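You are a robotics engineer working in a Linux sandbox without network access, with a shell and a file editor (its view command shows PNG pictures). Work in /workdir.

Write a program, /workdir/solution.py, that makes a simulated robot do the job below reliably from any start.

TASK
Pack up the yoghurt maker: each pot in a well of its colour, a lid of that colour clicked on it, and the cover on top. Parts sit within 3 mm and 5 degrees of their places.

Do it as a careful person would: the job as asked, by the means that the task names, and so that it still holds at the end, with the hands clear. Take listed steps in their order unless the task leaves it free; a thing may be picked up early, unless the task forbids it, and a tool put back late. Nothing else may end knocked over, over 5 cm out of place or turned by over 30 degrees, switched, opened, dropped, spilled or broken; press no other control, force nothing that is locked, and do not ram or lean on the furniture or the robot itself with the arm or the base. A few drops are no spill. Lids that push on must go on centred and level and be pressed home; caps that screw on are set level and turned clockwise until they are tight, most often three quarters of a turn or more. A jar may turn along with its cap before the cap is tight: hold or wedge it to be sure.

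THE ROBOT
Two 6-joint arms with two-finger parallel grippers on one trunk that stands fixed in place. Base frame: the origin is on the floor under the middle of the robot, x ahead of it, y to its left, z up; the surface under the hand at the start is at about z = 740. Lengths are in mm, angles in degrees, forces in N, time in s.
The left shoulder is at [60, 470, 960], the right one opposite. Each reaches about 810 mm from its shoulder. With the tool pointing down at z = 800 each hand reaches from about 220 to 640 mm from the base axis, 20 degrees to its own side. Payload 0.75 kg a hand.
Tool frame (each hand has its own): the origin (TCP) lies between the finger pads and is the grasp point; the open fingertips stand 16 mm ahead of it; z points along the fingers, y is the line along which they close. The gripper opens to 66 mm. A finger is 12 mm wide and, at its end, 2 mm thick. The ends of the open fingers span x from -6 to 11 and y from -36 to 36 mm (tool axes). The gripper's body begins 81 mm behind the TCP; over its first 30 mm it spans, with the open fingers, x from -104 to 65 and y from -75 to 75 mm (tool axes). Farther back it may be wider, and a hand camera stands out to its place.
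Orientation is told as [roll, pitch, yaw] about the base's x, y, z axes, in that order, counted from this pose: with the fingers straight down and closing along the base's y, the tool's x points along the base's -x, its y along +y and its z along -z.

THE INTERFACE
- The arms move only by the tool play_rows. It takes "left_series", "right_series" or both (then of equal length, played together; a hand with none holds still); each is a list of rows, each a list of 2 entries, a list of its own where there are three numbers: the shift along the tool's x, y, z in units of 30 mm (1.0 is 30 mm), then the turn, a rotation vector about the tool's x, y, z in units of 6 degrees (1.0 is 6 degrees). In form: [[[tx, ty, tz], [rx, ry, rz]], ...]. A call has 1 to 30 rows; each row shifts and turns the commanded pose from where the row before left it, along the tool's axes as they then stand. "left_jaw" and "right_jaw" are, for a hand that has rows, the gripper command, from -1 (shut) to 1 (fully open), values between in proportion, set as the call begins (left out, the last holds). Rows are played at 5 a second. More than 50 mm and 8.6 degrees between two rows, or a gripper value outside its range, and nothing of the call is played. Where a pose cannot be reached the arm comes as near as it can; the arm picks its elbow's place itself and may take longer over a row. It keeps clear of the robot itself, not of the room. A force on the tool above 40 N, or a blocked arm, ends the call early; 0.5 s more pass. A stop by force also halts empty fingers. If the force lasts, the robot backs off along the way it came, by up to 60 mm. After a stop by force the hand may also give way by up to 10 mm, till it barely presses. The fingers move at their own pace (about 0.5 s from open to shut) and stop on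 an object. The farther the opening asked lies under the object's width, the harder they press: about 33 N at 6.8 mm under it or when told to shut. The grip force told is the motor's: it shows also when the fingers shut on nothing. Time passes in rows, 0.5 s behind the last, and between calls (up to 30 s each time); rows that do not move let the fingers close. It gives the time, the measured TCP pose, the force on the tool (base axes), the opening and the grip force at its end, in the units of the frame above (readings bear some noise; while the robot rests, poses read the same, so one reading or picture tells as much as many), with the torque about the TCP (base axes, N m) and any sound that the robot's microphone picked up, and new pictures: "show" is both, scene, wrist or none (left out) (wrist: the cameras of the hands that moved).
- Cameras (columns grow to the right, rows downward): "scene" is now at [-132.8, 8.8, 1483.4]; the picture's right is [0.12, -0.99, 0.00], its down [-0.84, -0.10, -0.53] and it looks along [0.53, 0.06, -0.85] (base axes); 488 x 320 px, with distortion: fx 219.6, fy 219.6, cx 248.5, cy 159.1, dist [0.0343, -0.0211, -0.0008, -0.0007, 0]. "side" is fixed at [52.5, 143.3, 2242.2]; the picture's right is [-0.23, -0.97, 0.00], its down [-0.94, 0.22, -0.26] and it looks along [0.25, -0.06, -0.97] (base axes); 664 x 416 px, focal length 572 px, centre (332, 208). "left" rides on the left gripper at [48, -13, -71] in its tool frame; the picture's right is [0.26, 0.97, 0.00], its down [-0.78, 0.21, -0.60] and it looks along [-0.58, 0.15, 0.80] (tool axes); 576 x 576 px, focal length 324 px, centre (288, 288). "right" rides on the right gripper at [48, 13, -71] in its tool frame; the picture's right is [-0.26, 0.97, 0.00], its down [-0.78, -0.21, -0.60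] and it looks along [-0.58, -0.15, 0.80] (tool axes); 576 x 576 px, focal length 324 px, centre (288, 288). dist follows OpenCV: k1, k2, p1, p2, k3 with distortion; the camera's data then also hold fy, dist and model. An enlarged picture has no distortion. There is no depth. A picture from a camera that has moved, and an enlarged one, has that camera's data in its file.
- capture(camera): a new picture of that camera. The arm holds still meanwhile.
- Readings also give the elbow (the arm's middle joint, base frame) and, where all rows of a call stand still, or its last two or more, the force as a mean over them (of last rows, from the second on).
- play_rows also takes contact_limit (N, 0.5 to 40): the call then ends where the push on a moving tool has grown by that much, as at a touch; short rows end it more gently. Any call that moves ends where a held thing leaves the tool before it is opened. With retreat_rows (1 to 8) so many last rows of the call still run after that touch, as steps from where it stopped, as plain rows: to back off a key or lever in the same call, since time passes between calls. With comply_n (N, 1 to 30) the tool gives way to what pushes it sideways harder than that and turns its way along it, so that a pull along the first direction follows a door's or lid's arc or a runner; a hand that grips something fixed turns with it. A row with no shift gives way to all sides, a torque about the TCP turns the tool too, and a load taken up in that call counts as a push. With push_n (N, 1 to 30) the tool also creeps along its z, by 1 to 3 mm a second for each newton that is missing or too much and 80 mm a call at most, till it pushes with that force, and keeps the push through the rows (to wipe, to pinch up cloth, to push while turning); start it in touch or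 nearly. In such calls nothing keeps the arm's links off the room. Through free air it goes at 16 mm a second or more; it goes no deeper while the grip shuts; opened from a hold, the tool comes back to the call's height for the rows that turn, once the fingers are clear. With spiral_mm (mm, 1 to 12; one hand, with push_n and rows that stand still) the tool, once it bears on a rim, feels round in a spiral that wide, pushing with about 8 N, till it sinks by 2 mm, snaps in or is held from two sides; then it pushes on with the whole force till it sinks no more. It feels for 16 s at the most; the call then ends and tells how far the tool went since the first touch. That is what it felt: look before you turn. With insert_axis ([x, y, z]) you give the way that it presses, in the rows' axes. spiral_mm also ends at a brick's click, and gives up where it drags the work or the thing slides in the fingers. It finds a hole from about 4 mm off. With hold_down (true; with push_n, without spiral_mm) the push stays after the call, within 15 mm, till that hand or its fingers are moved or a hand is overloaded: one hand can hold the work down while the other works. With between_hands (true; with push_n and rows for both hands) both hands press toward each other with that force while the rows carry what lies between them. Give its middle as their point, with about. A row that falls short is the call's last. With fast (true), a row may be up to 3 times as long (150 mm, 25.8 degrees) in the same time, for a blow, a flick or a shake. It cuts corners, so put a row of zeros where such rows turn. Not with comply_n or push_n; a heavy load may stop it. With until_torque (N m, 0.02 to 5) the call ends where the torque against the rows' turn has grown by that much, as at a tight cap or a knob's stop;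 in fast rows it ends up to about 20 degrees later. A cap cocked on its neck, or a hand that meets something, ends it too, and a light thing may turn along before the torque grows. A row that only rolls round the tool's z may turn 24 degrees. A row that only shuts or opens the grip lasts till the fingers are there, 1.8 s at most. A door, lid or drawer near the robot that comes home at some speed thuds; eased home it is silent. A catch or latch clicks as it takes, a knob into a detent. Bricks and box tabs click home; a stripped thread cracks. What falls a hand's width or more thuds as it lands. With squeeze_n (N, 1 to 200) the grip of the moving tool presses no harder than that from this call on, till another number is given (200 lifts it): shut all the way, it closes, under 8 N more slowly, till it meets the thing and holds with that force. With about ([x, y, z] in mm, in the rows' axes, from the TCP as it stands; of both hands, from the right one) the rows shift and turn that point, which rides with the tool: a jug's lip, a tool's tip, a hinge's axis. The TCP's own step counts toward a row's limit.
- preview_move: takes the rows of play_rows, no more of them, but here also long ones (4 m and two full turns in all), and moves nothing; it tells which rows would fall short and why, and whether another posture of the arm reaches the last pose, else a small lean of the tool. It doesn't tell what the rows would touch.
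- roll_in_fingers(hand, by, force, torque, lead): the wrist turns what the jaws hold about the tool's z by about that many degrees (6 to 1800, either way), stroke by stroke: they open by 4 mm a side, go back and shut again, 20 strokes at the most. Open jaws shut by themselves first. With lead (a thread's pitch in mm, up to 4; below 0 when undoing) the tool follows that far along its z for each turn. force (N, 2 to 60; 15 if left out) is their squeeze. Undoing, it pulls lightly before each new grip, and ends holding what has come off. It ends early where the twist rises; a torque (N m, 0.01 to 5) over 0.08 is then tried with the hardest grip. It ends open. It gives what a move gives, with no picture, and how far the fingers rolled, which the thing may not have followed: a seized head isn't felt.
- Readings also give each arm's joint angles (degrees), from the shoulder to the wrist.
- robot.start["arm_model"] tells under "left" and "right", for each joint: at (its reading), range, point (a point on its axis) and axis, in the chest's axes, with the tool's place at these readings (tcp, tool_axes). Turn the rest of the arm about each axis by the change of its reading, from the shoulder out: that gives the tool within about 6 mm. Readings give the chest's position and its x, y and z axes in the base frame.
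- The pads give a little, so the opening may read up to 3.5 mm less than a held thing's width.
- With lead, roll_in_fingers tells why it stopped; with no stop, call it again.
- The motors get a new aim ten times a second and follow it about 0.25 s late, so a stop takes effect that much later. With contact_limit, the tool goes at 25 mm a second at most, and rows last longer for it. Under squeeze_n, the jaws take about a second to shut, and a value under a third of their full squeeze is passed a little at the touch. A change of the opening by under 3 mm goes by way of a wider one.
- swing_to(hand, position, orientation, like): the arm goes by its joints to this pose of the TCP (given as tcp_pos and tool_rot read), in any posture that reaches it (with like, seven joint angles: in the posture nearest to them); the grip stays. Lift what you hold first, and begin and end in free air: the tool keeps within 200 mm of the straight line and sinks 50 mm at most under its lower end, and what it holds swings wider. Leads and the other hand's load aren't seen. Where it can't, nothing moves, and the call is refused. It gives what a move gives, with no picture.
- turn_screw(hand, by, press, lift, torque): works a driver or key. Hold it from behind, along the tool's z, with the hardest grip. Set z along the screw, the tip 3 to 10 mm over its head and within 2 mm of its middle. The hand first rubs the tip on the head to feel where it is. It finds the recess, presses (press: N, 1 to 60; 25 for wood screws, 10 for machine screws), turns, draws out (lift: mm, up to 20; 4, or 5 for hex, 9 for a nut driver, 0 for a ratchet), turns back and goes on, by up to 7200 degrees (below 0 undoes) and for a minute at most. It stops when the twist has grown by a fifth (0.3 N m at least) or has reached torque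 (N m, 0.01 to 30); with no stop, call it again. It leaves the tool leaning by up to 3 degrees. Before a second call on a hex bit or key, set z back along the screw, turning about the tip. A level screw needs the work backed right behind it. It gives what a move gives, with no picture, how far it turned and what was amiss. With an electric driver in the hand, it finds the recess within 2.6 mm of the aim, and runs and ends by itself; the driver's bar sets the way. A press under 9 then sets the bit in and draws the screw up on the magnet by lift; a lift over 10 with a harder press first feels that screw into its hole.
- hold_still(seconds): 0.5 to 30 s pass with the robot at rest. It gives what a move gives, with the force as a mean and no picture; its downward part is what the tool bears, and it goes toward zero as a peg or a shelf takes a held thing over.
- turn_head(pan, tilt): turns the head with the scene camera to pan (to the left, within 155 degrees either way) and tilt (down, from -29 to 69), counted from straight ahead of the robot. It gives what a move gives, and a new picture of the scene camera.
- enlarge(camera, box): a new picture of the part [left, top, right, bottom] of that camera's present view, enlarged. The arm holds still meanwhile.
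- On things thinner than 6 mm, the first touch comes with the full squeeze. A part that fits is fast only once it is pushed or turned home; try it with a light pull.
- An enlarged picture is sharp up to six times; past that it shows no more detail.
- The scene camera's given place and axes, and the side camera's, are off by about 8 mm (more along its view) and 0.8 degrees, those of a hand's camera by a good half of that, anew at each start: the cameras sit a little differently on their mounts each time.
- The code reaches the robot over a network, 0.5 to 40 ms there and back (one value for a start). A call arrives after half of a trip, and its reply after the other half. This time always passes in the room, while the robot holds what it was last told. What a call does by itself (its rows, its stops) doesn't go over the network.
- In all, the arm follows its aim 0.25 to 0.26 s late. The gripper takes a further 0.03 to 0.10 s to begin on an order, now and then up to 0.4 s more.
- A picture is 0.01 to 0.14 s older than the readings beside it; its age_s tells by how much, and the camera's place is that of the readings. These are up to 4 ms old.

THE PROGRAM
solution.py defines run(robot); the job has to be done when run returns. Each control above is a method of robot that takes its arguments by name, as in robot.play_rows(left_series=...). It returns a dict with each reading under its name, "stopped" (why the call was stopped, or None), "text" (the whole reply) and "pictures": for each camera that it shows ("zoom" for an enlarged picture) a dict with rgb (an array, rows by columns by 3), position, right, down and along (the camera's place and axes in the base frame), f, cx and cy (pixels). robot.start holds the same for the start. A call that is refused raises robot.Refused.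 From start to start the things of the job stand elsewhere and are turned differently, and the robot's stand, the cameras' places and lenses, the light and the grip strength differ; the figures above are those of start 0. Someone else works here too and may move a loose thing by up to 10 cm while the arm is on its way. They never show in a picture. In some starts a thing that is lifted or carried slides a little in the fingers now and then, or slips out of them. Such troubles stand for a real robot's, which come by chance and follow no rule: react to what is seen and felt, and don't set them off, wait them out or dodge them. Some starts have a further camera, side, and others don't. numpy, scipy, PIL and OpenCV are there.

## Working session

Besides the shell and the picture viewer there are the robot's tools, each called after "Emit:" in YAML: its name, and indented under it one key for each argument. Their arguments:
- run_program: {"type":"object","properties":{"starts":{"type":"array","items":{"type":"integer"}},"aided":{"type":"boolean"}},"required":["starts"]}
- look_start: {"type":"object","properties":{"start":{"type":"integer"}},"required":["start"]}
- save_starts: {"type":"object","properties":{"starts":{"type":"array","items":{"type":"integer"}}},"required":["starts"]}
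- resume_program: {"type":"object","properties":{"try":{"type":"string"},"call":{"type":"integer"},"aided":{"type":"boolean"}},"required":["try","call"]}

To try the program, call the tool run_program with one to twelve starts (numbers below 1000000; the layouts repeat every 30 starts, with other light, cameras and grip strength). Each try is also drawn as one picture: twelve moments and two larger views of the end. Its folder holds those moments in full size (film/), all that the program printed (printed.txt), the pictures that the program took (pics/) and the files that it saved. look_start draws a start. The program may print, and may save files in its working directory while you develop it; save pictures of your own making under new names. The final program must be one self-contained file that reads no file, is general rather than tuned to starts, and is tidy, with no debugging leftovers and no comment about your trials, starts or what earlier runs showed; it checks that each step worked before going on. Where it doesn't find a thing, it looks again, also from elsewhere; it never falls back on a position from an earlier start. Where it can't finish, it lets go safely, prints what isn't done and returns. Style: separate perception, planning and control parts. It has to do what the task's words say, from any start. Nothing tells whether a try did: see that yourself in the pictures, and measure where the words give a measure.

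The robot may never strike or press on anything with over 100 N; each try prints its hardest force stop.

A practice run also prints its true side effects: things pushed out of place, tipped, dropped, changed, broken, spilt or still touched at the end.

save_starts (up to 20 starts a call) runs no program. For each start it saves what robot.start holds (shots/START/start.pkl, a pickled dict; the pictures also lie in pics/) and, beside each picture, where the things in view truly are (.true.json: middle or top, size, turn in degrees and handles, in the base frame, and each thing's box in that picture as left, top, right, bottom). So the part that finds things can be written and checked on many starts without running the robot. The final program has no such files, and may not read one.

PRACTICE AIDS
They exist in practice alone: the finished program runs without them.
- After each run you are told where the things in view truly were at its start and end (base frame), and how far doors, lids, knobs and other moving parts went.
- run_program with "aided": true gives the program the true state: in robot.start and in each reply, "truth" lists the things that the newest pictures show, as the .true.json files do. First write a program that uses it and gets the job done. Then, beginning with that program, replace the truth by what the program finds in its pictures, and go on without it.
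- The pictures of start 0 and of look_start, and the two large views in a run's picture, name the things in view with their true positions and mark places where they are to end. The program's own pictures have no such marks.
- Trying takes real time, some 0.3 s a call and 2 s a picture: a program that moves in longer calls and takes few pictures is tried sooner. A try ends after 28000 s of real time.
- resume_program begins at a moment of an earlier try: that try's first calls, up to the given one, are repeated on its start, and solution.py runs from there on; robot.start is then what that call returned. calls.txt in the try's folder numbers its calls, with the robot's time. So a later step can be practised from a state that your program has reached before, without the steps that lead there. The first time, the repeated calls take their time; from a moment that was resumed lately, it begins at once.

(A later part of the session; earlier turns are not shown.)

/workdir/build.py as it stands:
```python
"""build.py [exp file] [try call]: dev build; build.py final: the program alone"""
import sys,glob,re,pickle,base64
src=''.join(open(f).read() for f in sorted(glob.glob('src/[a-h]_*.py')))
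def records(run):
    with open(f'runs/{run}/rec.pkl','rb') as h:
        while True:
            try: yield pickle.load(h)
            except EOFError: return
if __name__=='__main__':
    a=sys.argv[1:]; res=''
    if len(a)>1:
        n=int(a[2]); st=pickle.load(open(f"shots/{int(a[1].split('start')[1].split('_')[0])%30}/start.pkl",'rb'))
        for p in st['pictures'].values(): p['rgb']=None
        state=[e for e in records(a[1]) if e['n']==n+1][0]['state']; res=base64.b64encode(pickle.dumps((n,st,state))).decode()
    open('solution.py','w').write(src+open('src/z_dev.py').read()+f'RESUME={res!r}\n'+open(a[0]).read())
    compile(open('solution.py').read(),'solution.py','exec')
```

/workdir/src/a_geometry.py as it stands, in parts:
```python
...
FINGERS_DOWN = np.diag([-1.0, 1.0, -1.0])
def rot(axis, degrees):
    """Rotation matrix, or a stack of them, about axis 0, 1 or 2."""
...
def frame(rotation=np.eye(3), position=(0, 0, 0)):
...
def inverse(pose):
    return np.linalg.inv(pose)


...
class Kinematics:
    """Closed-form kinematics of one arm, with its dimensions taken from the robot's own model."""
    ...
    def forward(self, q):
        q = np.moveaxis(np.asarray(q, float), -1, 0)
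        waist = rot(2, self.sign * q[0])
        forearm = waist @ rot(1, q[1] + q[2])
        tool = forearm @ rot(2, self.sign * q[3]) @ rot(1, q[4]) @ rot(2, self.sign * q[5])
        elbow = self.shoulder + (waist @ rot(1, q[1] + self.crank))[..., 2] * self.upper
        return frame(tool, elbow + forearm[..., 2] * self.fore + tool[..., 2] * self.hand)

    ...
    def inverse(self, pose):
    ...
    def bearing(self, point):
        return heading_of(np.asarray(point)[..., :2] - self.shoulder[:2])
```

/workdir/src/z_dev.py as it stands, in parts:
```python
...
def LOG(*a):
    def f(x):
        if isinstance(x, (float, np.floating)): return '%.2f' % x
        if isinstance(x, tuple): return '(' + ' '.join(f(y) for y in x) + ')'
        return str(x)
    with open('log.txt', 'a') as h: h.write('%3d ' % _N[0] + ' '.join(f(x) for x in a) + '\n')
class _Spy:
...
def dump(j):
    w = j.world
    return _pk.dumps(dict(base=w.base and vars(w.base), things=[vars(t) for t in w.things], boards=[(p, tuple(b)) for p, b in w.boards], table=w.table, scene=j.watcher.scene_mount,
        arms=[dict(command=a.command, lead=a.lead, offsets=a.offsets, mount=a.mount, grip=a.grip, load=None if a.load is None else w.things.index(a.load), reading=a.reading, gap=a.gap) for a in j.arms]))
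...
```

```bash
cd /workdir && cat src/d_plan.py src/g_job.py
```

```text
# ======================================================================================
# Planning
# ======================================================================================

REACH = 595.0  # of the wrist from the shoulder
LIMIT_MARGIN = np.array([7, 1.5, 5, 45, 5, 7])
SAFE_Z = 865.0  # hand and load travel above this
HOVER, LIFT = 90.0, 70.0
GRIP_POINT = np.array([2.5, 0, 8])
PITCHES = np.r_[-40, -30, -20, -10, 0, 7, np.arange(15, 45, 5), np.arange(45, 63, 2.5)]
TURNS = {"pot": np.arange(0, 360, 10), "lid": np.arange(0, 360, 10), "cover": np.array([0, 180])}
WIDTH = {"pot": 2 * POT_RADIUS, "lid": 2 * LID_RADIUS, "cover": HANDLE_SIZE[1]}
GRASP_GAP = {"pot": OPEN_GAP, "lid": OPEN_GAP, "cover": 36.0}
RELEASE_GAP = {"pot": 61.0, "lid": 63.0, "cover": 30.0}
IMPOSSIBLE, RELAY_COST = 1e3, 5.0

# The arm takes a thing with this grip (the tool's pose in the thing's frame) and sets it down at goal.
Move = namedtuple("Move", "cost arm thing grip goal")


def grips(arm, kind, pose):
    """Tool poses in the frame of a part at this pose, by pitch and by turn about the part's axis."""
    rotation = rot(1, -PITCHES) @ FINGERS_DOWN
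    tips = np.array(finger_section(0, 0)) * [1, 0, 1] - GRIP_POINT
    dip = -(rotation @ tips.T)[:, 2].min(1)
    height = {"pot": np.full(len(dip), 52.0), "lid": dip + 2.2, "cover": dip + COVER_SIZE[2] + 2.5}[kind]
    return turns(arm, kind, pose) @ frame(rotation, height[:, None] * UP - rotation @ GRIP_POINT)[:, None]


def turns(arm, kind, pose):
    """The turns that leave a part's shape as it is; a round part's begin straight away from the shoulder."""
    first = 0 if kind == "cover" else arm.kinematics.bearing(pose[:3, 3]) - heading_of(pose[:3, 0])
    return frame(rot(2, first + TURNS[kind]))


def seating_cost(pitch):
    return (pitch / 22) ** 2 + IMPOSSIBLE * (abs(pitch) > 40)


def relay_cost(pitch):
    return (pitch / 45) ** 2 + IMPOSSIBLE * (abs(pitch) > 62)


def least_pitch(arm, points):
    """About how far the hand must lean out to reach these points of the table."""
    span = norm(points[..., :2] - arm.kinematics.shoulder[:2])
    return np.degrees(np.arcsin(np.clip((span - 582) / 208, 0, 1)))


def joint_strain(arm, tools):
    """How awkward these tool poses are for the arm."""
    joints, wrist = arm.kinematics.inverse(tools) - arm.offsets, arm.kinematics.wrist(tools)
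    low, high = arm.kinematics.limits.T
    possible = ((joints > low + LIMIT_MARGIN) & (joints < high - LIMIT_MARGIN)).all(-1)
    possible &= (joints[..., 4] > 8) & (norm(wrist) < REACH) & (norm(wrist[..., :2]) > 130)
    strain = ((joints[..., 3] / 60) ** 2 + (joints[..., 5] / 110) ** 2 + np.maximum(norm(wrist) - 575, 0) / 25
              + np.maximum(25 - joints[..., 4], 0) / 10 + np.maximum(joints[..., 1] - 66, 0) / 2)
    return np.where(possible, strain, IMPOSSIBLE)


def clearance(solids, points, ceiling):
    """How far the points are from the solids; those above the ceiling count as clear."""
    room, low = np.full(points.shape[:-1], 50.0), points[..., 2] < ceiling
    room[low] = distance_to(solids, points[low])
    return room


def raised(kinematics, tool, points):
    """The pose lifted till the points that ride on it are at travel height, and drawn in if the arm needs that."""
    tool = shifted(tool, max(SAFE_Z - apply(tool, points)[:, 2].min(), 0) * UP)
    wrist = kinematics.wrist(tool)
    excess = max(norm(wrist[:2]) - np.sqrt(max(REACH ** 2 - wrist[2] ** 2, 0)), 0)
    return shifted(tool, -excess * unit(wrist * [1, 1, 0]))


def straight(kinematics, start, end):
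    """The joint path along a straight line."""
    turn = Rotation.from_matrix(start[:3, :3].T @ end[:3, :3]).as_rotvec()
    share = np.linspace(0, 1, 12)[:, None]
    return kinematics.inverse(frame(start[:3, :3] @ Rotation.from_rotvec(share * turn).as_matrix(),
                                    start[:3, 3] + share * (end[:3, 3] - start[:3, 3])))


def route(arm, tool):
    """Legs of a joint path: up, across above everything, and down to the tool pose."""
    kinematics, points = arm.kinematics, hand_points(arm.gap)
    if arm.load:
        points = np.vstack([points, *(apply(inverse(arm.grip), solid.corners()) for _, solid in arm.load.solids)])
    start, end = (raised(kinematics, pose, points) for pose in (arm.tool, tool))
    across = np.linspace(kinematics.inverse(start), kinematics.inverse(end), 25)
    while apply(kinematics.forward(across), points)[..., 2].min() < SAFE_Z - 12:
        across[1:-1, 1] -= np.sin(np.linspace(0, np.pi, 25))[1:-1] ** 0.5
    return [straight(kinematics, arm.tool, start), across, straight(kinematics, end, tool)]


def parked(kinematics):
    """High above the shoulder, where the hand is out of the other's way and hides nothing."""
    return frame(rot(1, -25) @ FINGERS_DOWN, kinematics.shoulder + [300, 0, 215])


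def viewpoint(arm, target, distance, pitch, turn):
    """A tool pose from which the hand's camera sees the target from this far away, or farther; or None."""
    rotation = rot(2, arm.kinematics.bearing(target)) @ rot(1, -pitch) @ FINGERS_DOWN @ rot(2, turn)
    sights = np.arange(distance, 800, 20)[:, None] * unit(np.array([0, -0.15, 1]))
    tools = frame(rotation, target - apply(arm.mount, sights) @ rotation.T)
    good = (joint_strain(arm, tools) < IMPOSSIBLE) & (apply(tools, hand_points(OPEN_GAP))[..., 2].min(1) > SAFE_Z)
    return tools[good][0] if good.any() else None


class Planner:
    """Chooses arms, grips and places that keep the hand clear of what the map holds."""

    def __init__(self, world, arms):
        self.world, self.arms = world, arms

    def strain(self, arm, tools, thing, gap, extra=()):
        """The cost of coming down to and going up from each tool pose, with the fingers this far apart."""
        stations = np.stack([shifted(tools, height * UP) for height in (0, 14, 35, LIFT)], axis=-3)
        cost = joint_strain(arm, stations).max(-1)
        possible = cost < IMPOSSIBLE
        if possible.any():
            hand = hand_points(gap)
            points = apply(stations[possible], hand)
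            middle = tools[possible][:, :3, 3].mean(0)
            near = [solid for solid in [*self.world.solids(without=[thing]), *extra]
                    if distance_to([solid], middle) < 210]
            room = clearance(near, points, SAFE_Z - 15).min((1, 2))
            body = points[:, 0, hand[:, 2] < -20, 2].min(1) - TABLE_Z - BOARD_SIZE[2]
            boards = clearance(self.world.boards, points[:, 0], TABLE_Z + BOARD_SIZE[2] - 2).min(1)
            cost[possible] += np.where((room < 1.5) | (body < 5), IMPOSSIBLE,
                                       6 * np.exp(-room / 4) + 5 * np.exp(-boards / 5))
        return cost

    def transfer(self, thing, start, goal, pitch_cost):
        """The best way for either arm to take a thing from start to goal."""
        best = Move(IMPOSSIBLE, None, thing, None, goal)
        for arm in self.arms:
            useful = (abs(PITCHES) > least_pitch(arm, np.array([start[:3, 3], goal[:3, 3]])).max() - 8)
            useful &= pitch_cost(PITCHES) < best.cost
            if useful.any():
                taking, putting = (grips(arm, thing.kind, pose)[useful] for pose in (start, goal))
                cost = self.strain(arm, goal @ putting, thing, RELEASE_GAP[thing.kind]).min(1)
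                cost = (cost + pitch_cost(PITCHES[useful]))[:, None]
                cost = cost + self.strain(arm, start @ taking, thing, GRASP_GAP[thing.kind])
                if cost.min() < best.cost:
                    best = Move(cost.min(), arm, thing, taking.reshape(-1, 4, 4)[cost.argmin()], goal)
        return best

    def packing(self, thing, seat):
        """The next move that brings a thing to its seat: straight there, or by way of a relay."""
        direct = self.transfer(thing, thing.pose, seat, seating_cost)
        if direct.cost < RELAY_COST + 2 or thing.kind == "cover":
            return direct
        return min(direct, self.relay(thing, seat), key=lambda move: move.cost)

    def relay(self, thing, seat):
        """The best move to a free place from which the thing can be taken on to its seat."""
        best = Move(IMPOSSIBLE, None, thing, None, None)
        for tried, spot in enumerate(self.spots(thing, seat)):
            if tried >= 3 and best.cost < RELAY_COST + 10:
                break
            onward = self.transfer(thing, spot, seat, seating_cost).cost + RELAY_COST
            if onward < best.cost:
                first = self.transfer(thing, thing.pose, spot, relay_cost)
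                if first.cost + onward < best.cost:
                    best = first._replace(cost=first.cost + onward)
        return best

    def spots(self, thing, seat):
        """Free, flat places between a thing and its seat, the most promising first."""
        world = self.world
        places = grid(np.arange(260, world.base.pose[0, 3] + 61, 10), np.arange(-500, 800, 10), [TABLE_Z])
        places = places[[cv2.pointPolygonTest(world.table, place, True) > 12 for place in places[:, :2].tolist()]]
        ground = world.ground(places[:, None] + spokes(12) * 42)
        places[:, 2] = ground[:, 0]
        room = distance_to(world.solids(without=[thing]), places + 5 * UP) - LID_RADIUS
        cost = 4 * np.exp(-room / 20) + IMPOSSIBLE * ((np.ptp(ground, axis=1) > 0) | (room < 18))
        for end, pitch_cost in ((thing.pose[:3, 3], relay_cost), (seat[:3, 3], seating_cost)):
            cost += norm(places - end) / 1000 + np.min(
                [pitch_cost(np.maximum(least_pitch(arm, places), least_pitch(arm, end))) for arm in self.arms], axis=0)
        for _ in range(12):
            if cost.min() < IMPOSSIBLE:
                place = places[cost.argmin()]
                cost = cost + IMPOSSIBLE * (norm(places - place) < 45)
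                yield frame(position=place)

    def hemmed_in(self, thing):
        """Whether a full base would leave the hands no room to take this thing."""
        full = [solid for well in range(len(WELLS)) for solid in Thing("pot", RED, self.world.seat("pot", well), 0).solids]
        return all(self.strain(arm, thing.pose @ grips(arm, thing.kind, thing.pose), thing, OPEN_GAP, full).min() > 7
                   for arm in self.arms)

    def setting_down(self, arm, goal):
        """The goal, turned about its axis as best suits the grip that the arm has; None if no turn does."""
        kind = arm.load.kind
        square = frame(rot(2, 0 if kind == "cover" else -heading_of(arm.grip[:3, 1]) + 90))
        goals = goal @ turns(arm, kind, goal) @ square
        cost = self.strain(arm, goals @ arm.grip, arm.load, RELEASE_GAP[kind])
        return goals[cost.argmin()] if cost.min() < IMPOSSIBLE else None

    def lookout(self, arm, tool):
        """A pose above a grasp pose, with much the same turn, from which the camera sees between the fingers."""
        leans = np.arange(-45, 46, 7.5)
        tools = np.stack([tool @ frame(rot(1, leans)) @ frame(position=-HOVER * share * UP) for share in (1, 1.5, 2.2)])
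        room = clearance(self.world.solids(), apply(tools, hand_points(OPEN_GAP)), SAFE_Z).min(-1)
        cost = joint_strain(arm, tools) + IMPOSSIBLE * (room < 12) + [[0], [2], [5]]
        cost += (leans / 20) ** 2 + 3 * (1 + tools[..., 2, 2])
        return tools.reshape(-1, 4, 4)[cost.argmin()] if cost.min() < IMPOSSIBLE else None


# ======================================================================================
# The job
# ======================================================================================

HAND_DOUBT, SCENE_DOUBT = 0.004, 0.005  # mm per mm of distance
CALIBRATION_VIEWS = ((330, 0, 0), (260, -10, 65), (380, 25, 10), (250, -25, 0), (260, -10, -65), (230, 5, 0))


class Watcher:
    """Takes the pictures that keep the map and the calibration right."""

    def __init__(self, robot, world, arms):
        self.robot, self.world, self.arms = robot, world, arms
        self.scene_mount = np.eye(4)

    def park(self, arms):
        for arm in arms:
            if norm(arm.tool[:3, 3] - parked(arm.kinematics)[:3, 3]) > 60:
                arm.travel(parked(arm.kinematics))

    def scene_pictures(self, pan):
        """Enlarged pictures that together cover the work area."""
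        self.park(self.arms)
        whole = self.robot.turn_head(pan=pan, tilt=50)["pictures"]["scene"]
        lens = Lens(whole, told_pose(whole))
        pixels = np.clip(lens.pixels(grid(*WORK_AREA.T, [TABLE_Z, TABLE_Z + 90])), 0, lens.size)
        tile = np.round(lens.size / 2.9)
        low = np.minimum(pixels.min(0), lens.size - tile)
        high = np.maximum(pixels.max(0) - tile, low)
        counts = np.ceil((high - low) / (tile - 8)).astype(int) + 1
        corners = grid(*map(np.linspace, low, high, counts))
        return [self.robot.enlarge(camera="scene", box=np.r_[corner, corner + tile].astype(int).tolist())["pictures"]["zoom"]
                for corner in corners]

    def begin(self):
        world = self.world
        pictures = self.scene_pictures(0)
        told = told_pose(pictures[0])
        sighting = find_base(overhead(pictures, told))
        world.base = Thing("base", None, shifted(sighting.pose, (TABLE_Z - sighting.pose[2, 3]) * UP), 10)
        nearest_first = sorted(self.arms, key=lambda arm: norm(arm.kinematics.shoulder - sighting.pose[:3, 3]))
        for arm, spread in zip(nearest_first, ([0.03, 0.03, 3, 20, 20, 0.3], [0.03, 0.03, 1, 2, 2, 0.3])):
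            self.calibrate(arm, spread, arm is nearest_first[0])
        self.scene_mount = calibrate_scene(told, Fix(Lens(pictures[0], told), sighting), world.base.pose)
        view = overhead(pictures, told @ self.scene_mount)
        world.boards = find_boards(view)
        world.update(view, SCENE_DOUBT)
        world.mark_out_table()

    def calibrate(self, arm, base_spread, first):
        world, shots, fingers, mount, base = self.world, [], None, arm.mount, self.world.base.pose
        seen = base
        for distance, pitch, turn in CALIBRATION_VIEWS:
            tool = viewpoint(arm, top_of("base", seen), distance, pitch, turn)
            if tool is None:
                continue
            arm.travel(tool)
            view = arm.view()
            guess = align(view, "fingers", DARK, arm.tool, 12)
            sighting = fit(view, "fingers", DARK, guess, [0.5, 0.5, 0.5, 6, 6, 6], 5)
            if sighting.support > 0.7 and (fingers is None or sighting.support * sighting.shown > fingers[0]):
                fingers = sighting.support * sighting.shown, Fix(view, sighting)
            hidden = hider(arm.solids)
            guess = align(view, "base", None, seen, 50, hidden)
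            sighting = fit(view, "base", None, guess, [4, 4, 4, 20, 20, 20], 10, hidden)
            pixels = view.pixels(apply(sighting.pose, SHAPES["base"].solids[0].corners()))
            side = np.ptp(pixels, axis=0).max()
            if side < 260 and sighting.support > 0.4:
                corner = np.clip(pixels.mean(0) - side / 2, 0, view.size - side)
                view = arm.enlarged_view(np.r_[corner, corner + side])
                sighting = fit(view, "base", None, sighting.pose, [4, 4, 4, 20, 20, 20], 3, hidden)
            LOG(arm.side, "cal", sighting.pose[:3, 3], sighting[2:], fingers and fingers[0], side)
            if sighting.support > 0.6 and sighting.shown > 0.3 and fingers:
                shots.append((arm.reading, Fix(view, sighting)))
                arm.offsets, arm.mount, seen, misfit = calibrate_arm(
                    arm.kinematics, mount, fingers[1], shots, base, base_spread)
                LOG("   ", arm.offsets, pose_to_twist(inverse(mount) @ arm.mount), seen[:3, 3], misfit)
        world.base.pose, world.base.doubt = seen, 1.5
        self.park([arm])

    def look(self, arm):
        """Updates the map, and the grip on what the hand holds, from the hand's camera."""
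        view = arm.view()
        if arm.load:
            load = arm.load
            sighting = fit(view, load.kind, load.colour, arm.tool @ inverse(arm.grip), [5, 5, 5, 4, 4, 4], 4,
                           hider(arm.solids))
            LOG("  in hand", pose_to_twist(arm.grip @ inverse(arm.tool) @ sighting.pose), sighting[2:])
            if sighting.support < 0.6:
                raise Setback(f"the {load} is not where the hand took it")
            load.pose, arm.grip = sighting.pose, inverse(sighting.pose) @ arm.tool
        before = self.world.base.pose
        confirmed = self.world.update(view, HAND_DOUBT, arm.solids, arm.load)
        LOG("  look", len(confirmed), [str(t) for t in [self.world.base, *self.world.things] if t.lost],
            pose_to_twist(inverse(before) @ self.world.base.pose)[2:] if self.world.base in confirmed else "")
        return confirmed


class Job:
    def __init__(self, robot):
        self.arms = [Arm(robot, side) for side in ("left", "right")]
        self.world = World()
        self.planner = Planner(self.world, self.arms)
        self.watcher = Watcher(robot, self.world, self.arms)

    def next_move(self, kind):
        world = self.world
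        wells = [None] if kind == "cover" else sorted(range(len(WELLS)), key=lambda well: -min(
            norm(world.seat(kind, well)[:3, 3] - arm.kinematics.shoulder) for arm in self.arms))
        packed = [world.seated(kind, well) for well in wells]
        for well in (well for well, thing in zip(wells, packed) if thing is None):
            seat = world.seat(kind, well)
            moves = [self.planner.packing(thing, seat) for thing in world.things if thing.kind == kind
                     and thing not in packed and (well is None or thing.colour == WELL_COLOURS[well])]
            move = min(moves, key=lambda move: move.cost)
            if move.cost < IMPOSSIBLE:
                return move, well, move.goal is seat
        return None, None, None

    def take(self, move):
        arm, thing = move.arm, move.thing
        self.watcher.park([other for other in self.arms if other is not arm])
        before = thing.pose
        arm.travel(self.planner.lookout(arm, thing.pose @ move.grip))
        if thing not in self.watcher.look(arm):
            raise Setback(f"the {thing} is not where it was")
        LOG("  target", thing.pose[:3, 3], thing.pose[:3, 3] - before[:3, 3], tilt_of(thing.pose))
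        tool = thing.pose @ move.grip
        if GRASP_GAP[thing.kind] < OPEN_GAP:
            arm.set_jaw(GRASP_GAP[thing.kind])
        arm.follow([np.linspace(arm.joints, arm.kinematics.inverse(shifted(tool, 40 * UP)), 12)], CARRYING)
        arm.rest_freely()
        LOG("  down", arm.glide(tool))
        arm.settle(tool, 1.0)
        arm.set_jaw(0)
        LOG("  gap", arm.gap, arm.tool[:3, 3] - tool[:3, 3])
        if abs(arm.gap + 1.5 - WIDTH[thing.kind]) > 4:
            raise Setback(f"the fingers missed the {thing}")
        arm.load, arm.grip = thing, inverse(thing.pose) @ arm.tool
        arm.glide(shifted(arm.tool, 35 * UP))

    def above(self, arm, goal, height):
        goal = self.planner.setting_down(arm, goal)
        if goal is None:
            raise Setback("no way to set it down")
        arm.travel(shifted(goal @ arm.grip, height * UP))
        return goal

    def aim(self, arm, goal, height, tolerance):
        """Brings the load to this height above its goal."""
        turned = goal @ frame(rot(2, heading_of((inverse(goal) @ arm.tool @ inverse(arm.grip))[:3, 0]) * (arm.load.kind != "cover")))
        tool = shifted(turned @ arm.grip, height * UP)
        LOG("  aim", arm.glide(tool))
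        n = CALLS()
        arm.settle(tool, tolerance, inverse(arm.grip)[:3, 3])
        LOG("  settled", CALLS() - n, (arm.tool @ inverse(arm.grip))[:3, 3] - goal[:3, 3])
        return turned @ arm.grip

    def let_go(self, arm):
        thing = arm.load
        thing.pose, thing.doubt = arm.tool @ inverse(arm.grip), 3
        arm.set_jaw(RELEASE_GAP[thing.kind])
        arm.load = None
        tool = arm.tool
        arm.glide(shifted(tool, 40 * UP))
        arm.set_jaw(OPEN_GAP)
        arm.follow([np.linspace(arm.joints, arm.kinematics.inverse(self.planner.lookout(arm, tool)), 12)], CARRYING)
        arm.rest_freely()
        before = thing.pose
        self.watcher.look(arm)
        LOG("  left", thing.pose[:3, 3], thing.pose[:3, 3] - before[:3, 3], tilt_of(thing.pose))

    def put_down(self, arm, spot):
        self.above(arm, spot, 40)
        self.watcher.look(arm)
        tool = self.aim(arm, spot, 10, 2)
        LOG("  touch", arm.glide(shifted(tool, -1.5 * UP), CREEPING))
        self.let_go(arm)

    def seat_pot(self, arm, well):
        self.above(arm, self.world.seat("pot", well), 75)
        self.watcher.look(arm)
        depth = RING_Z - WELL_FLOOR_Z
        tool = self.aim(arm, self.world.seat("pot", well), depth + 4, 0.5)
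        miss = arm.glide(shifted(tool, (depth - 8) * UP), CREEPING)
        LOG("  enter", miss)
        if miss[2] > 4:
            raise Setback("blocked")
        LOG("  floor", arm.glide(shifted(tool, -2 * UP), 6))
        self.let_go(arm)
```

```bash
cd /workdir && cat src/z_dev.py exp4.py tools/load.py tools/lead.py tools/j.py L env.sh; ls runs; ls runs/009_start1
```

```text
import pickle as _pk, time as _time, base64 as _b64, traceback as _tb
np.set_printoptions(precision=2, suppress=True, linewidth=220)
_N = [0]; _LOGF = []; _REC = []
def CALLS(): return _N[0]
def LOG(*a):
    def f(x):
        if isinstance(x, (float, np.floating)): return '%.2f' % x
        if isinstance(x, tuple): return '(' + ' '.join(f(y) for y in x) + ')'
        return str(x)
    with open('log.txt', 'a') as h: h.write('%3d ' % _N[0] + ' '.join(f(x) for x in a) + '\n')
class _Spy:
    def __init__(s, r): s._r = r; s.start = r.start; s.Refused = r.Refused
    def __getattr__(s, k):
        fn = getattr(s._r, k)
        def call(**kw):
            _N[0] += 1; r = fn(**kw)
            e = {a: b for a, b in r.items() if a != 'pictures'}; e['n'] = _N[0]; e['call'] = k; e['kw'] = kw; e['pictures'] = {}
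            for c, p in r.get('pictures', {}).items():
                e['pictures'][c] = {**p, 'rgb': cv2.imencode('.jpg', p['rgb'][..., ::-1], [cv2.IMWRITE_JPEG_QUALITY, 97, cv2.IMWRITE_JPEG_SAMPLING_FACTOR, cv2.IMWRITE_JPEG_SAMPLING_FACTOR_444])[1]}
            if _JOB: e['state'] = dump(_JOB[0])
            with open('rec.pkl', 'ab') as h: _pk.dump(e, h)
            return r
        return call
_JOB = []
def dump(j):
    w = j.world
    return _pk.dumps(dict(base=w.base and vars(w.base), things=[vars(t) for t in w.things], boards=[(p, tuple(b)) for p, b in w.boards], table=w.table, scene=j.watcher.scene_mount,
        arms=[dict(command=a.command, lead=a.lead, offsets=a.offsets, mount=a.mount, grip=a.grip, load=None if a.load is None else w.things.index(a.load), reading=a.reading, gap=a.gap) for a in j.arms]))
def restore(j, d):
    d = _pk.loads(d); w = j.world; w.base = d['base'] and Thing(**d['base']); w.things = [Thing(**t) for t in d['things']]; w.boards = [(p, Box(*b)) for p, b in d['boards']]; w.table = d['table']; j.watcher.scene_mount = d['scene']
    for a, e in zip(j.arms, d['arms']):
        vars(a).update(e); a.load = None if e['load'] is None else w.things[e['load']]
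def make_job(robot):
    robot = _Spy(robot)
    if RESUME:
        n, start, state = _pk.loads(_b64.b64decode(RESUME)); _N[0] = n; robot.start = start
        for p in start['pictures'].values(): p['rgb'] = np.zeros((2, 2, 3))
    j = Job(robot); _JOB.append(j)
    if RESUME: restore(j, state)
    return j
def run(robot):
    j=make_job(robot)
    try:
        if not RESUME: j.watcher.begin()
        LOG([(str(t),t.pose[:3,3].round()) for t in j.world.things])
        for k in range(3):
            move,well,direct=j.next_move('pot')
            LOG('MOVE',move.arm.side,str(move.thing),well,direct,move.cost,np.degrees(np.arcsin(-move.grip[2,0])))
            j.take(move)
            j.seat_pot(move.arm,well) if direct else j.put_down(move.arm,move.goal)
    except Exception: LOG(_tb.format_exc())
import pickle,glob,sys,time,json
for f in sorted(glob.glob('src/[a-g]_*.py')): exec(compile(open(f).read(),f,'exec'))
np.set_printoptions(precision=2,suppress=True,linewidth=200)
sys.path[:0]=['tools','.']
from reach import things as truth
def show(view): return np.ascontiguousarray(np.clip(view.image[...,::-1]*200,0,255).astype(np.uint8))
def draw(im,view,kind,colour,pose,c=(0,255,0),k=1):
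    M=inverse(view.pose)@pose; m=SHAPES[kind].marks(inverse(M)[:3,3],colour)
    for p in view.project(apply(M,m.point)): cv2.circle(im,tuple(np.clip(np.round(((p+.5)*k-.5)*8),-9e4,9e4).astype(int)),4,c,-1,cv2.LINE_AA,3)
from build import records
def pic_of(e):
    c,p=list(e['pictures'].items())[0]; return {**p,'rgb':cv2.imdecode(p['rgb'],1)[...,::-1].copy()}
def last_run(g=''): return sorted(glob.glob(f'runs/*{g}*'))[-1][5:]
def state(e): return pickle.loads(e['state'])
exec(open('tools/load.py').read())
run=last_run(sys.argv[1]); h=sys.argv[2]; st=pickle.load(open(f"shots/{int(run.split('start')[1])%30}/start.pkl",'rb')); K=Kinematics(st,h)
def tcp(e): return frame(Rotation.from_euler('xyz',e[h+'_tool_rot'],degrees=True).as_matrix()@FINGERS_DOWN,e[h+'_tcp_pos'])
def jac(q):
    M=K.forward(q); N=K.forward(q+np.eye(6)*.01); return np.c_[(N[:,:3,3]-M[:3,3])/.01,Rotation.from_matrix(N[:,:3,:3]@M[:3,:3].T).as_rotvec(degrees=True)/.01].T
D=np.eye(4); R=[]
for e in records(run):
    if e['call']=='play_rows' and h+'_series' in e['kw']:
        for t,r in e['kw'][h+'_series']: D=D@twist_to_pose(np.r_[np.array(r)*6,np.array(t)*30])
        q=np.delete(e[h+'_joint angles'],2); J=jac(q); tau=J[:3].T@np.array(e[h+'_wrist_force'])*180/np.pi/1000+J[3:].T@np.array(e[h+'_torque'])
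        R.append((e['n'],D,K.inverse(tcp(e)),np.degrees(tau/STIFFNESS),q,K.forward(q)[:3,3]-e[h+'_tcp_pos']))
        if e['stopped']: break
S=tcp(st); f=lambda x:np.array([K.inverse(twist_to_pose(x)@S@r[1])-r[2] for r in R])
T=np.array([r[3] for r in R])
x=least_squares(lambda x:(f(x[:6])+T*x[6:12]).ravel(),np.r_[np.zeros(6),np.ones(6)],loss='soft_l1',f_scale=.1).x; print(x,pose_to_twist(inverse(S)@twist_to_pose(x[:6])@S))
for r,l in zip(R,f(x[:6])): print(r[0],r[4].round(),'lead',l,'-tau/k',-r[3],'res',l+r[3]*x[6:])
print('fk-tcp',np.std([r[5] for r in R],0),'ik-q',np.std([r[2]-r[4] for r in R],0))
exec(open('tools/load.py').read())
run,a,b=last_run(sys.argv[1]),int(sys.argv[2]),int(sys.argv[3]); R=[e for e in records(run) if a<=e['n']<=b+1]
for e,nx in zip(R,R[1:]+[None]):
    if e['call']!='play_rows' or e['n']>b: continue
    h='left' if 'left_series' in e['kw'] else 'right'; k=int(h=='right'); q=np.delete(e[h+'_joint angles'],2); s=state(e)['arms'][k]; rows=np.array(e['kw'][h+'_series'])
    print(e['n'],len(rows),'dq',q-s['reading'],'lead',s['lead'],'cmd-q',s['command']-s['reading'],'tcp',np.array(e[h+'_tcp_pos']),'F',np.array(e[h+'_wrist_force']).round(),e[h+'_finger_gap'],e['stopped'] or '')
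print(R[-1]['text'])
#!/bin/bash
# L [glob]: the log of the newest run
cat $(ls -d /workdir/runs/*${1}* | tail -1)/log.txt | cut -c1-${2:-200}
export OMP_NUM_THREADS=1 OPENBLAS_NUM_THREADS=1 MALLOC_TRIM_THRESHOLD_=1000000000 MALLOC_MMAP_THRESHOLD_=1000000000
003_start0
004_start13
004_start29
005_start13
006_start29
007_start1
007_start10
008_start1
009_start1
calls.txt
film
film.png
log.txt
pics
printed.txt
rec.pkl
solution.py
```

```bash
cd /workdir && . ./env.sh && ./L 009 && python tools/lead.py 009 left && python tools/j.py 009 24 40
```

```text
 11 left cal [464.72 321.95 739.22] (0.90 0.91) 0.95 295.37
 11     [-0.1   0.17  0.21  0.67 -0.82  1.79] [ 0.05 -0.08  0.09  1.74  4.56 -0.07] [470.42 321.06 740.15] 0.12
 13 left cal [470.55 324.95 740.52] (0.83 0.76) 0.95 402.44
 13     [ 0.    0.28  0.16  0.71 -0.53  3.2 ] [-0.38 -0.13  0.02  1.78  4.03 -0.05] [470.22 323.53 740.11] 0.54
 15 left cal [470.31 323.48 738.73] (0.74 0.94) 0.97 355.82
 15     [ 0.04  0.13  0.24  0.53 -0.47  3.62] [-0.28 -0.24 -0.02  2.    4.05 -0.06] [469.89 325.   740.12] 0.70
 17 left cal [468.25 325.55 738.76] (0.85 0.93) 0.99 401.06
 17     [ 0.03  0.01  0.34  0.38 -0.39  3.39] [-0.19 -0.32  0.02  2.11  4.14 -0.02] [468.74 325.89 740.15] 1.09
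 19 left cal [468.19 326.76 740.93] (0.77 0.88) 0.99 488.97
 19     [ 0.08  0.11  0.17  0.29 -0.19  3.62] [-0.2  -0.4  -0.01  2.21  4.04  0.16] [468.53 326.35 740.28] 1.13
 23 right cal [471.61 335.59 756.16] (1.00 0.69) None 219.46
 24 [('cover', array([486., 612., 748.])), ('blue lid', array([417.,  37., 748.])), ('blue lid', array([311., 610., 748.])), ('yellow pot', array([329., 277., 739.])), ('yellow lid', array([319., 526.
 24 MOVE left yellow pot 0 True 0.80 -0.00
 26   look 4 [] [ 0.12 -1.53 -0.56 -0.45]
 26   target [329.   278.06 737.84] [ 0.37  0.59 -1.57] 0.01
 28   down [-1.37  0.72 -2.04]
 36 Traceback (most recent call last):
  File "solution.py", line 1433, in run
    j.take(move)
    ~~~~~~^^^^^^
  File "solution.py", line 1325, in take
    arm.settle(tool, 1.0)
    ~~~~~~~~~~^^^^^^^^^^^
  File "solution.py", line 1186, in settle
    raise Setback(f"the {self.side} hand is held up")
<run_path>.Setback: the left hand is held up

[ 0.   -0.52  0.16 11.04 -1.14 -1.68  0.8   1.66  0.84  0.85 -0.03  0.63] [ 0.   -0.51 -0.17 -0.99  0.2  -2.57]
1 [ -1. -25.  96.   1.  84.  -1.] lead [ 0.6  -0.09 -0.16 -0.82  0.06  0.42] -tau/k [-0.33  0.07  0.46 -0.15  1.65 -0.37] res [ 0.86 -0.21 -0.54 -0.7   0.11  0.66]
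10 [ 24.  -5. 107.  -0.  79.   5.] lead [ 0.25  0.56  0.07  0.14 -0.08  0.34] -tau/k [0.35 0.19 0.28 0.15 0.15 0.39] res [-0.03  0.25 -0.16  0.01 -0.08  0.09]
11 [ 24.  -5. 107.  -0.  79.   5.] lead [ 0.24  0.57  0.02  0.14 -0.04  0.43] -tau/k [ 0.16  0.29  0.3   0.09 -0.14  0.44] res [ 0.11  0.1  -0.23  0.06 -0.04  0.15]
12 [ 13.  21.  83.  -2.  87. -74.] lead [-0.35  0.29 -0.83 -0.02  0.15 -0.36] -tau/k [-0.33 -0.23 -0.77 -0.11 -2.6  -0.41] res [-0.09  0.68 -0.18  0.07  0.07 -0.1 ]
13 [ 13.  21.  83.  -2.  87. -74.] lead [-0.34  0.25 -0.76 -0.02  0.11 -0.36] -tau/k [ 0.07 -0.15 -0.65 -0.01 -2.31 -0.46] res [-0.4   0.51 -0.21 -0.01  0.04 -0.07]
14 [ 22.  35.  62.   1. 108.  -1.] lead [ 0.33  0.11 -0.45  0.13 -0.01  0.32] -tau/k [ 0.56 -0.16 -0.68  0.16 -2.69  0.55] res [-0.12  0.37  0.12 -0.   -0.09 -0.03]
15 [ 22.  35.  62.   1. 108.  -1.] lead [ 0.32  0.08 -0.4   0.13 -0.03  0.31] -tau/k [ 0.19 -0.11 -0.59  0.04 -2.48  0.37] res [ 0.17  0.27  0.1   0.09 -0.1   0.08]
16 [28. 28. 73.  1. 89. 70.] lead [ 0.32 -1.22  0.36  0.03 -0.06  0.33] -tau/k [0.67 0.11 0.71 0.15 3.06 0.41] res [-0.21 -1.4  -0.23 -0.09  0.03  0.07]
17 [28. 28. 73.  1. 89. 70.] lead [ 0.3  -1.2   0.36  0.03 -0.07  0.31] -tau/k [0.23 0.13 0.75 0.07 3.18 0.44] res [ 0.12 -1.42 -0.27 -0.03  0.02  0.03]
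18 [ 22.   4. 114.  -1.  57.  -1.] lead [-0.28 -0.8   0.39 -0.3  -0.25  0.04] -tau/k [-0.19  0.05  0.59 -0.16  2.11 -0.68] res [-0.12 -0.89 -0.11 -0.17 -0.19  0.47]
19 [ 22.   4. 114.  -1.  57.  -1.] lead [-0.27 -0.79  0.35 -0.3  -0.22  0.05] -tau/k [-0.17 -0.    0.52 -0.13  1.97 -0.62] res [-0.13 -0.79 -0.09 -0.19 -0.16  0.44]
20 [ -0. -25.  95.   0.  84.  -4.] lead [-0.05 -0.41 -0.77 -0.34 -0.04  0.17] -tau/k [-0.   -0.27 -0.41  0.02 -0.58  0.3 ] res [-0.05  0.04 -0.43 -0.35 -0.06 -0.02]
25 [ 35.   5. 118.  -1.  57.  16.] lead [ 0.24  0.41  0.68  0.09 -0.62  0.21] -tau/k [-0.21  0.23  0.31  0.01  0.34  0.39] res [ 0.41  0.02  0.42  0.09 -0.61 -0.04]
26 [ 35.   5. 118.  -1.  57.  16.] lead [ 0.23  0.41  0.65  0.09 -0.6   0.2 ] -tau/k [0.35 0.23 0.31 0.2  0.3  0.67] res [-0.05  0.02  0.39 -0.08 -0.59 -0.22]
27 [ 35.  11. 122.   0.  47.  16.] lead [ 0.46  0.35  0.72  0.38 -0.55 -0.34] -tau/k [ 0.41  0.28  0.35  0.07  0.44 -0.28] res [ 0.14 -0.11  0.43  0.32 -0.54 -0.16]
28 [ 35.  17. 124.  -0.  39.  16.] lead [ 0.38  0.13  0.38 -0.04 -0.19  0.53] -tau/k [ 0.38  0.07  0.    0.16 -0.13  0.44] res [ 0.07  0.02  0.38 -0.17 -0.19  0.25]
29 [ 35.  16. 124.   0.  40.  16.] lead [-0.21 -0.78 -0.58  0.23 -0.05 -0.33] -tau/k [-0.04 -0.29 -0.14 -0.06  0.11 -0.33] res [-0.18 -0.31 -0.46  0.28 -0.04 -0.12]
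30 [ 35.  17. 124.  -1.  39.  17.] lead [ 0.25  0.33  0.3   0.45 -0.13 -0.03] -tau/k [0.32 0.2  0.25 0.09 0.29 0.17] res [-0.   -0.    0.09  0.37 -0.12 -0.14]
31 [ 35.  16. 123.   1.  40.  15.] lead [-0.11 -1.   -0.24 -0.08 -0.25 -0.07] -tau/k [-0.25 -0.3  -0.27 -0.05 -0.16 -0.16] res [ 0.09 -0.5  -0.01 -0.03 -0.26  0.03]
32 [ 35.  17. 124.  -1.  39.  17.] lead [ 0.43  0.14  0.73 -0.01 -0.43  0.21] -tau/k [0.26 0.2  0.23 0.06 0.25 0.12] res [ 0.22 -0.2   0.54 -0.06 -0.42  0.13]
33 [ 35.  16. 124.  -0.  39.  16.] lead [-0.32 -1.05 -0.38  0.47  0.07 -0.38] -tau/k [-0.03 -0.32 -0.31 -0.03 -0.24 -0.17] res [-0.3  -0.52 -0.12  0.49  0.06 -0.27]
34 [ 35.  17. 124.  -1.  39.  16.] lead [-0.32  0.22 -0.43  0.09  0.02  0.25] -tau/k [-0.32 -0.03 -0.41  0.04 -1.4   0.66] res [-0.06  0.27 -0.09  0.05 -0.03 -0.17]
35 [ 35.  16. 124.   0.  40.  16.] lead [-0.26 -0.8  -0.34  0.31 -0.11 -0.44] -tau/k [-0.35 -0.32 -0.32 -0.07 -0.41 -0.16] res [ 0.01 -0.27 -0.07  0.37 -0.13 -0.34]
36 [ 35.  17. 124.  -0.  39.  16.] lead [ 0.39  0.29  0.32 -0.12  0.17  0.35] -tau/k [0.13 0.23 0.31 0.03 0.42 0.28] res [ 0.29 -0.09  0.06 -0.14  0.18  0.17]
fk-tcp [0.24 0.24 0.3 ] ik-q [0.03 0.04 0.05 0.04 0.05 0.06]
24 24 dq [-74.1 -68.8  63.5   7.1   4.6 -20.6] lead [-0.33 -1.1   0.65  0.3   0.2  -0.45] cmd-q [ 0.33  0.35 -0.45 -0.3  -0.2   0.45] tcp [ 358.  -475.9 1172.1] F [5. 1. 4.] 66.0 
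25 15 dq [ 34.8  30.1  22.9  -1.1 -27.1  19.9] lead [ 0.33  0.35  0.65 -0.3  -0.2   0.45] cmd-q [-0.33 -1.1  -0.45  0.3   0.2  -0.45] tcp [336.8 281.4 888.8] F [ 1. -1.  3.] 66.0 
26 1 dq [0. 0. 0. 0. 0. 0.] lead [ 0.33  0.35  0.65 -0.3  -0.2   0.45] cmd-q [ 0.33  0.35  0.65 -0.3  -0.2   0.45] tcp [336.7 281.4 888.7] F [2. 0. 3.] 66.0 
27 5 dq [  0.4   5.5   4.1   1.  -10.4  -0.7] lead [ 0.33  0.35  0.65  0.3  -0.2  -0.45] cmd-q [ 0.33  0.35  0.65 -0.3  -0.2   0.45] tcp [333.4 277.4 839.3] F [ 2. -0.  3.] 66.0 
28 6 dq [ 0.3  6.1  1.9 -0.6 -7.7  0.6] lead [ 0.33  0.35  0.65 -0.3  -0.2   0.45] cmd-q [ 0.33  0.35  0.65  0.3  -0.2  -0.45] tcp [331.3 278.5 796.6] F [0. 1. 1.] 66.0 
29 2 dq [-0.2 -0.7 -0.3  0.6  0.4 -0.4] lead [-0.33 -1.1  -0.45  0.3   0.2  -0.45] cmd-q [ 0.33  0.35  0.65 -0.3  -0.2   0.45] tcp [333.8 276.7 802.2] F [ 0. -1. -4.] 66.0 
30 2 dq [ 0.2  0.9  0.2 -1.2 -0.4  0.8] lead [ 0.33  0.35  0.65 -0.3  -0.2   0.45] cmd-q [-0.33 -1.1  -0.45  0.3   0.2  -0.45] tcp [332.2 279.1 796.5] F [ 2. -0.  2.] 66.0 
31 2 dq [-0.4 -0.6 -0.7  1.9  0.8 -1.3] lead [-0.33 -1.1  -0.45  0.3   0.2  -0.45] cmd-q [ 0.33  0.35  0.65 -0.3  -0.2   0.45] tcp [334.5 275.4 801.9] F [-1.  0. -4.] 66.0 
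32 2 dq [ 0.4  0.5  0.7 -1.7 -0.8  1.2] lead [ 0.33  0.35  0.65 -0.3  -0.2   0.45] cmd-q [-0.33 -1.1  -0.45  0.3   0.2  -0.45] tcp [332.3 278.9 796.6] F [ 1. -0.  2.] 66.0 
33 2 dq [ 0.  -0.5 -0.1  0.8  0.1 -0.7] lead [-0.33 -1.1  -0.45  0.3   0.2  -0.45] cmd-q [ 0.33  0.35  0.65 -0.3  -0.2   0.45] tcp [333.1 276.6 800.4] F [-1.  1. -4.] 66.0 
34 2 dq [-0.1  0.4  0.  -0.5  0.2  0.5] lead [-0.33  0.35 -0.45 -0.3   0.2   0.45] cmd-q [-0.33 -1.1  -0.45  0.3   0.2  -0.45] tcp [332.5 279.  798.2] F [-4.  2.  2.] 66.0 
35 2 dq [-0.1 -0.7 -0.1  0.7  0.2 -0.6] lead [  nan -1.1  -0.45  0.3    nan -0.45] cmd-q [-0.33  0.35 -0.45 -0.3   0.2   0.45] tcp [333.7 276.7 802.4] F [-2.  0. -4.] 66.0 
36 2 dq [ 0.   0.8  0.5 -0.5 -0.8  0.5] lead [ 0.33  0.35  0.65 -0.3  -0.2   0.45] cmd-q [-0.23 -1.1  -0.45  0.3   0.   -0.45] tcp [331.5 279.8 795.8] F [ 2. -1.  3.] 66.0 
time_s: 72.7
left_tcp_pos: [331.5, 279.8, 795.8]
left_tool_rot: [0.3, 0.0, -19.2]
left_wrist_force: [1.9, -0.8, 2.6]
left_torque: [0.0, 0.16, -0.05]
left_finger_gap: 66.0
left_finger_force: 0.0
left_joint angles: [35.2, 16.9, 0.0, 124.4, -0.4, 38.8, 16.3]
left_elbow: [177.8, 390.1, 1229.4]
right_tcp_pos: [356.7, -476.7, 1171.3]
right_tool_rot: [2.0, -24.5, -0.6]
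right_wrist_force: [1.3, -0.3, 0.5]
right_torque: [0.05, 0.01, 0.0]
right_finger_gap: 66.0
right_finger_force: 0.1
right_joint angles: [-3.4, -24.5, 0.0, 96.0, 3.1, 84.1, -2.9]
right_elbow: [-6.2, -467.1, 1256.3]
left joints allow a turn about the tool's z of: [190.0, -160.0]
chest position: [0.1, -0.3, 959.8]
chest axes: [[1.0, 0.0, 0.0], [0.0, 1.0, 0.0], [0.0, 0.0, 1.0]]
head pan, tilt: [0.1, 49.9]
```

```bash
cd /workdir && . ./env.sh && cat > exp5.py <<'EOF'
def run(robot):
    robot=_Spy(robot); rng=np.random.default_rng(0); out=[]
    h='left'; K=Kinematics(robot.start,h)
    robot.play_rows(right_series=[[[0,-1,0],[0,0,0]]]*6)
    def rec(r,c,tag):
        T=frame(Rotation.from_euler('xyz',r[h+'_tool_rot'],degrees=True).as_matrix()@FINGERS_DOWN,r[h+'_tcp_pos'])
        out.append((tag,c.copy(),np.delete(r[h+'_joint angles'],2),K.inverse(T),np.array(r[h+'_wrist_force']),np.array(r[h+'_torque']),r['time_s']))
    for ip,(pos,pitch) in enumerate([((330,280,900),0),((520,250,900),10),((560,-20,900),45)]):
        R=rot(2,K.bearing(np.array(pos)))@rot(1,-pitch)@FINGERS_DOWN
        e=Rotation.from_matrix(R@FINGERS_DOWN.T).as_euler('xyz',degrees=True)
        r=robot.swing_to(hand=h,position=list(pos),orientation=e.tolist()); c=K.inverse(frame(R,pos)); c0=c.copy(); rec(r,c,(ip,'swing'))
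        if ip==0: LOG(r['text'])
        def go(cs,tag):
            nonlocal c
            P=K.forward([c,*cs]); rows=[[(s[3:]/30).tolist(),(s[:3]/6).tolist()] for s in map(pose_to_twist,inverse(P[:-1])@P[1:])]
            c=np.array(cs[-1]); rec(robot.play_rows(left_series=rows),c,(ip,tag))
        go([c]*3,'rest')
        for j in range(6):
            for d in (1.5,-1.5,1.5,-1.5,0):
                n=c0.copy(); n[j]+=d; go([n,n],f'j{j}')
            go([c]*3,'rest')
        for k in range(25):
            n=c0+rng.uniform(-1,1,6); go([n,n],'rand')
            if k%5==4: go([c]*5,'rest')
        for k in range(12):
            n=c0+rng.uniform(-1,1,6); go(list(np.linspace(c,n,6)[1:])+[n],'slow')
        for d in [.15]*12+[-.15]*14+[.15]*12:
            go([c+d]*2,'ramp')
    _pk.dump(out,open('out.pkl','wb'))
EOF
python build.py exp5.py
```

```text
(no output)
```

Emit:
run_program:
  starts: [1]

```text
start 1: the program ran to its end; ended at 373 s after 355 calls; force stops 0; side effects: none; picture: runs/010_start1/film.png
truly, at the start (base frame, mm): yoghurt maker base middle [469.0, 330.0, 767.0], turned -90.0 degrees; yoghurt pot middle [538.0, -20.0, 782.0], turned 39.0 degrees; yoghurt pot middle [330.0, 280.0, 774.0], turned 82.0 degrees; yoghurt pot middle [449.0, 132.0, 782.0], turned -90.0 degrees; yoghurt pot middle [633.0, 189.0, 774.0], turned 161.0 degrees; yoghurt pot middle [606.0, 101.0, 780.0], turned 146.0 degrees; yoghurt pot middle [600.0, -122.0, 778.0], turned 40.0 degrees; clear cover middle [497.0, 620.0, 790.0], turned -90.0 degrees; pot lid middle [434.0, 881.0, 748.0], turned 114.0 degrees; pot lid middle [626.0, 322.0, 748.0], turned 14.0 degrees; pot lid middle [316.0, 619.0, 756.0], turned -63.0 degrees; pot lid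 middle [415.0, 41.0, 756.0], turned 177.0 degrees; pot lid middle [348.0, -167.0, 748.0], turned 159.0 degrees; pot lid middle [323.0, 533.0, 756.0], turned -90.0 degrees; parts board middle [449.0, 40.0, 744.0], turned -90.0 degrees; yoghurt maker leaflet middle [786.0, 323.0, 873.0], turned -92.0 degrees
truly, at the end (base frame, mm): yoghurt maker base middle [469.0, 330.0, 767.0], turned -90.0 degrees; yoghurt pot middle [538.0, -20.0, 782.0], turned 39.0 degrees; yoghurt pot middle [330.0, 280.0, 774.0], turned 82.0 degrees; yoghurt pot middle [449.0, 132.0, 782.0], turned -90.0 degrees; yoghurt pot middle [633.0, 189.0, 774.0], turned 161.0 degrees; yoghurt pot middle [606.0, 101.0, 780.0], turned 146.0 degrees; yoghurt pot middle [600.0, -122.0, 778.0], turned 40.0 degrees; clear cover middle [497.0, 620.0, 790.0], turned -90.0 degrees; pot lid middle [434.0, 881.0, 748.0], turned 114.0 degrees; pot lid middle [626.0, 322.0, 748.0], turned 14.0 degrees; pot lid middle [316.0, 619.0, 756.0], turned -63.0 degrees; pot lid middle [415.0, 41.0, 756.0], turned 177.0 degrees; pot lid middle [348.0, -167.0, 748.0], turned 159.0 degrees; pot lid middle [323.0, 533.0, 756.0], turned -90.0 degrees; parts board middle [449.0, 40.0, 744.0], turned -90.0 degrees; yoghurt maker leaflet middle [786.0, 323.0, 873.0], turned -92.0 degrees
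```

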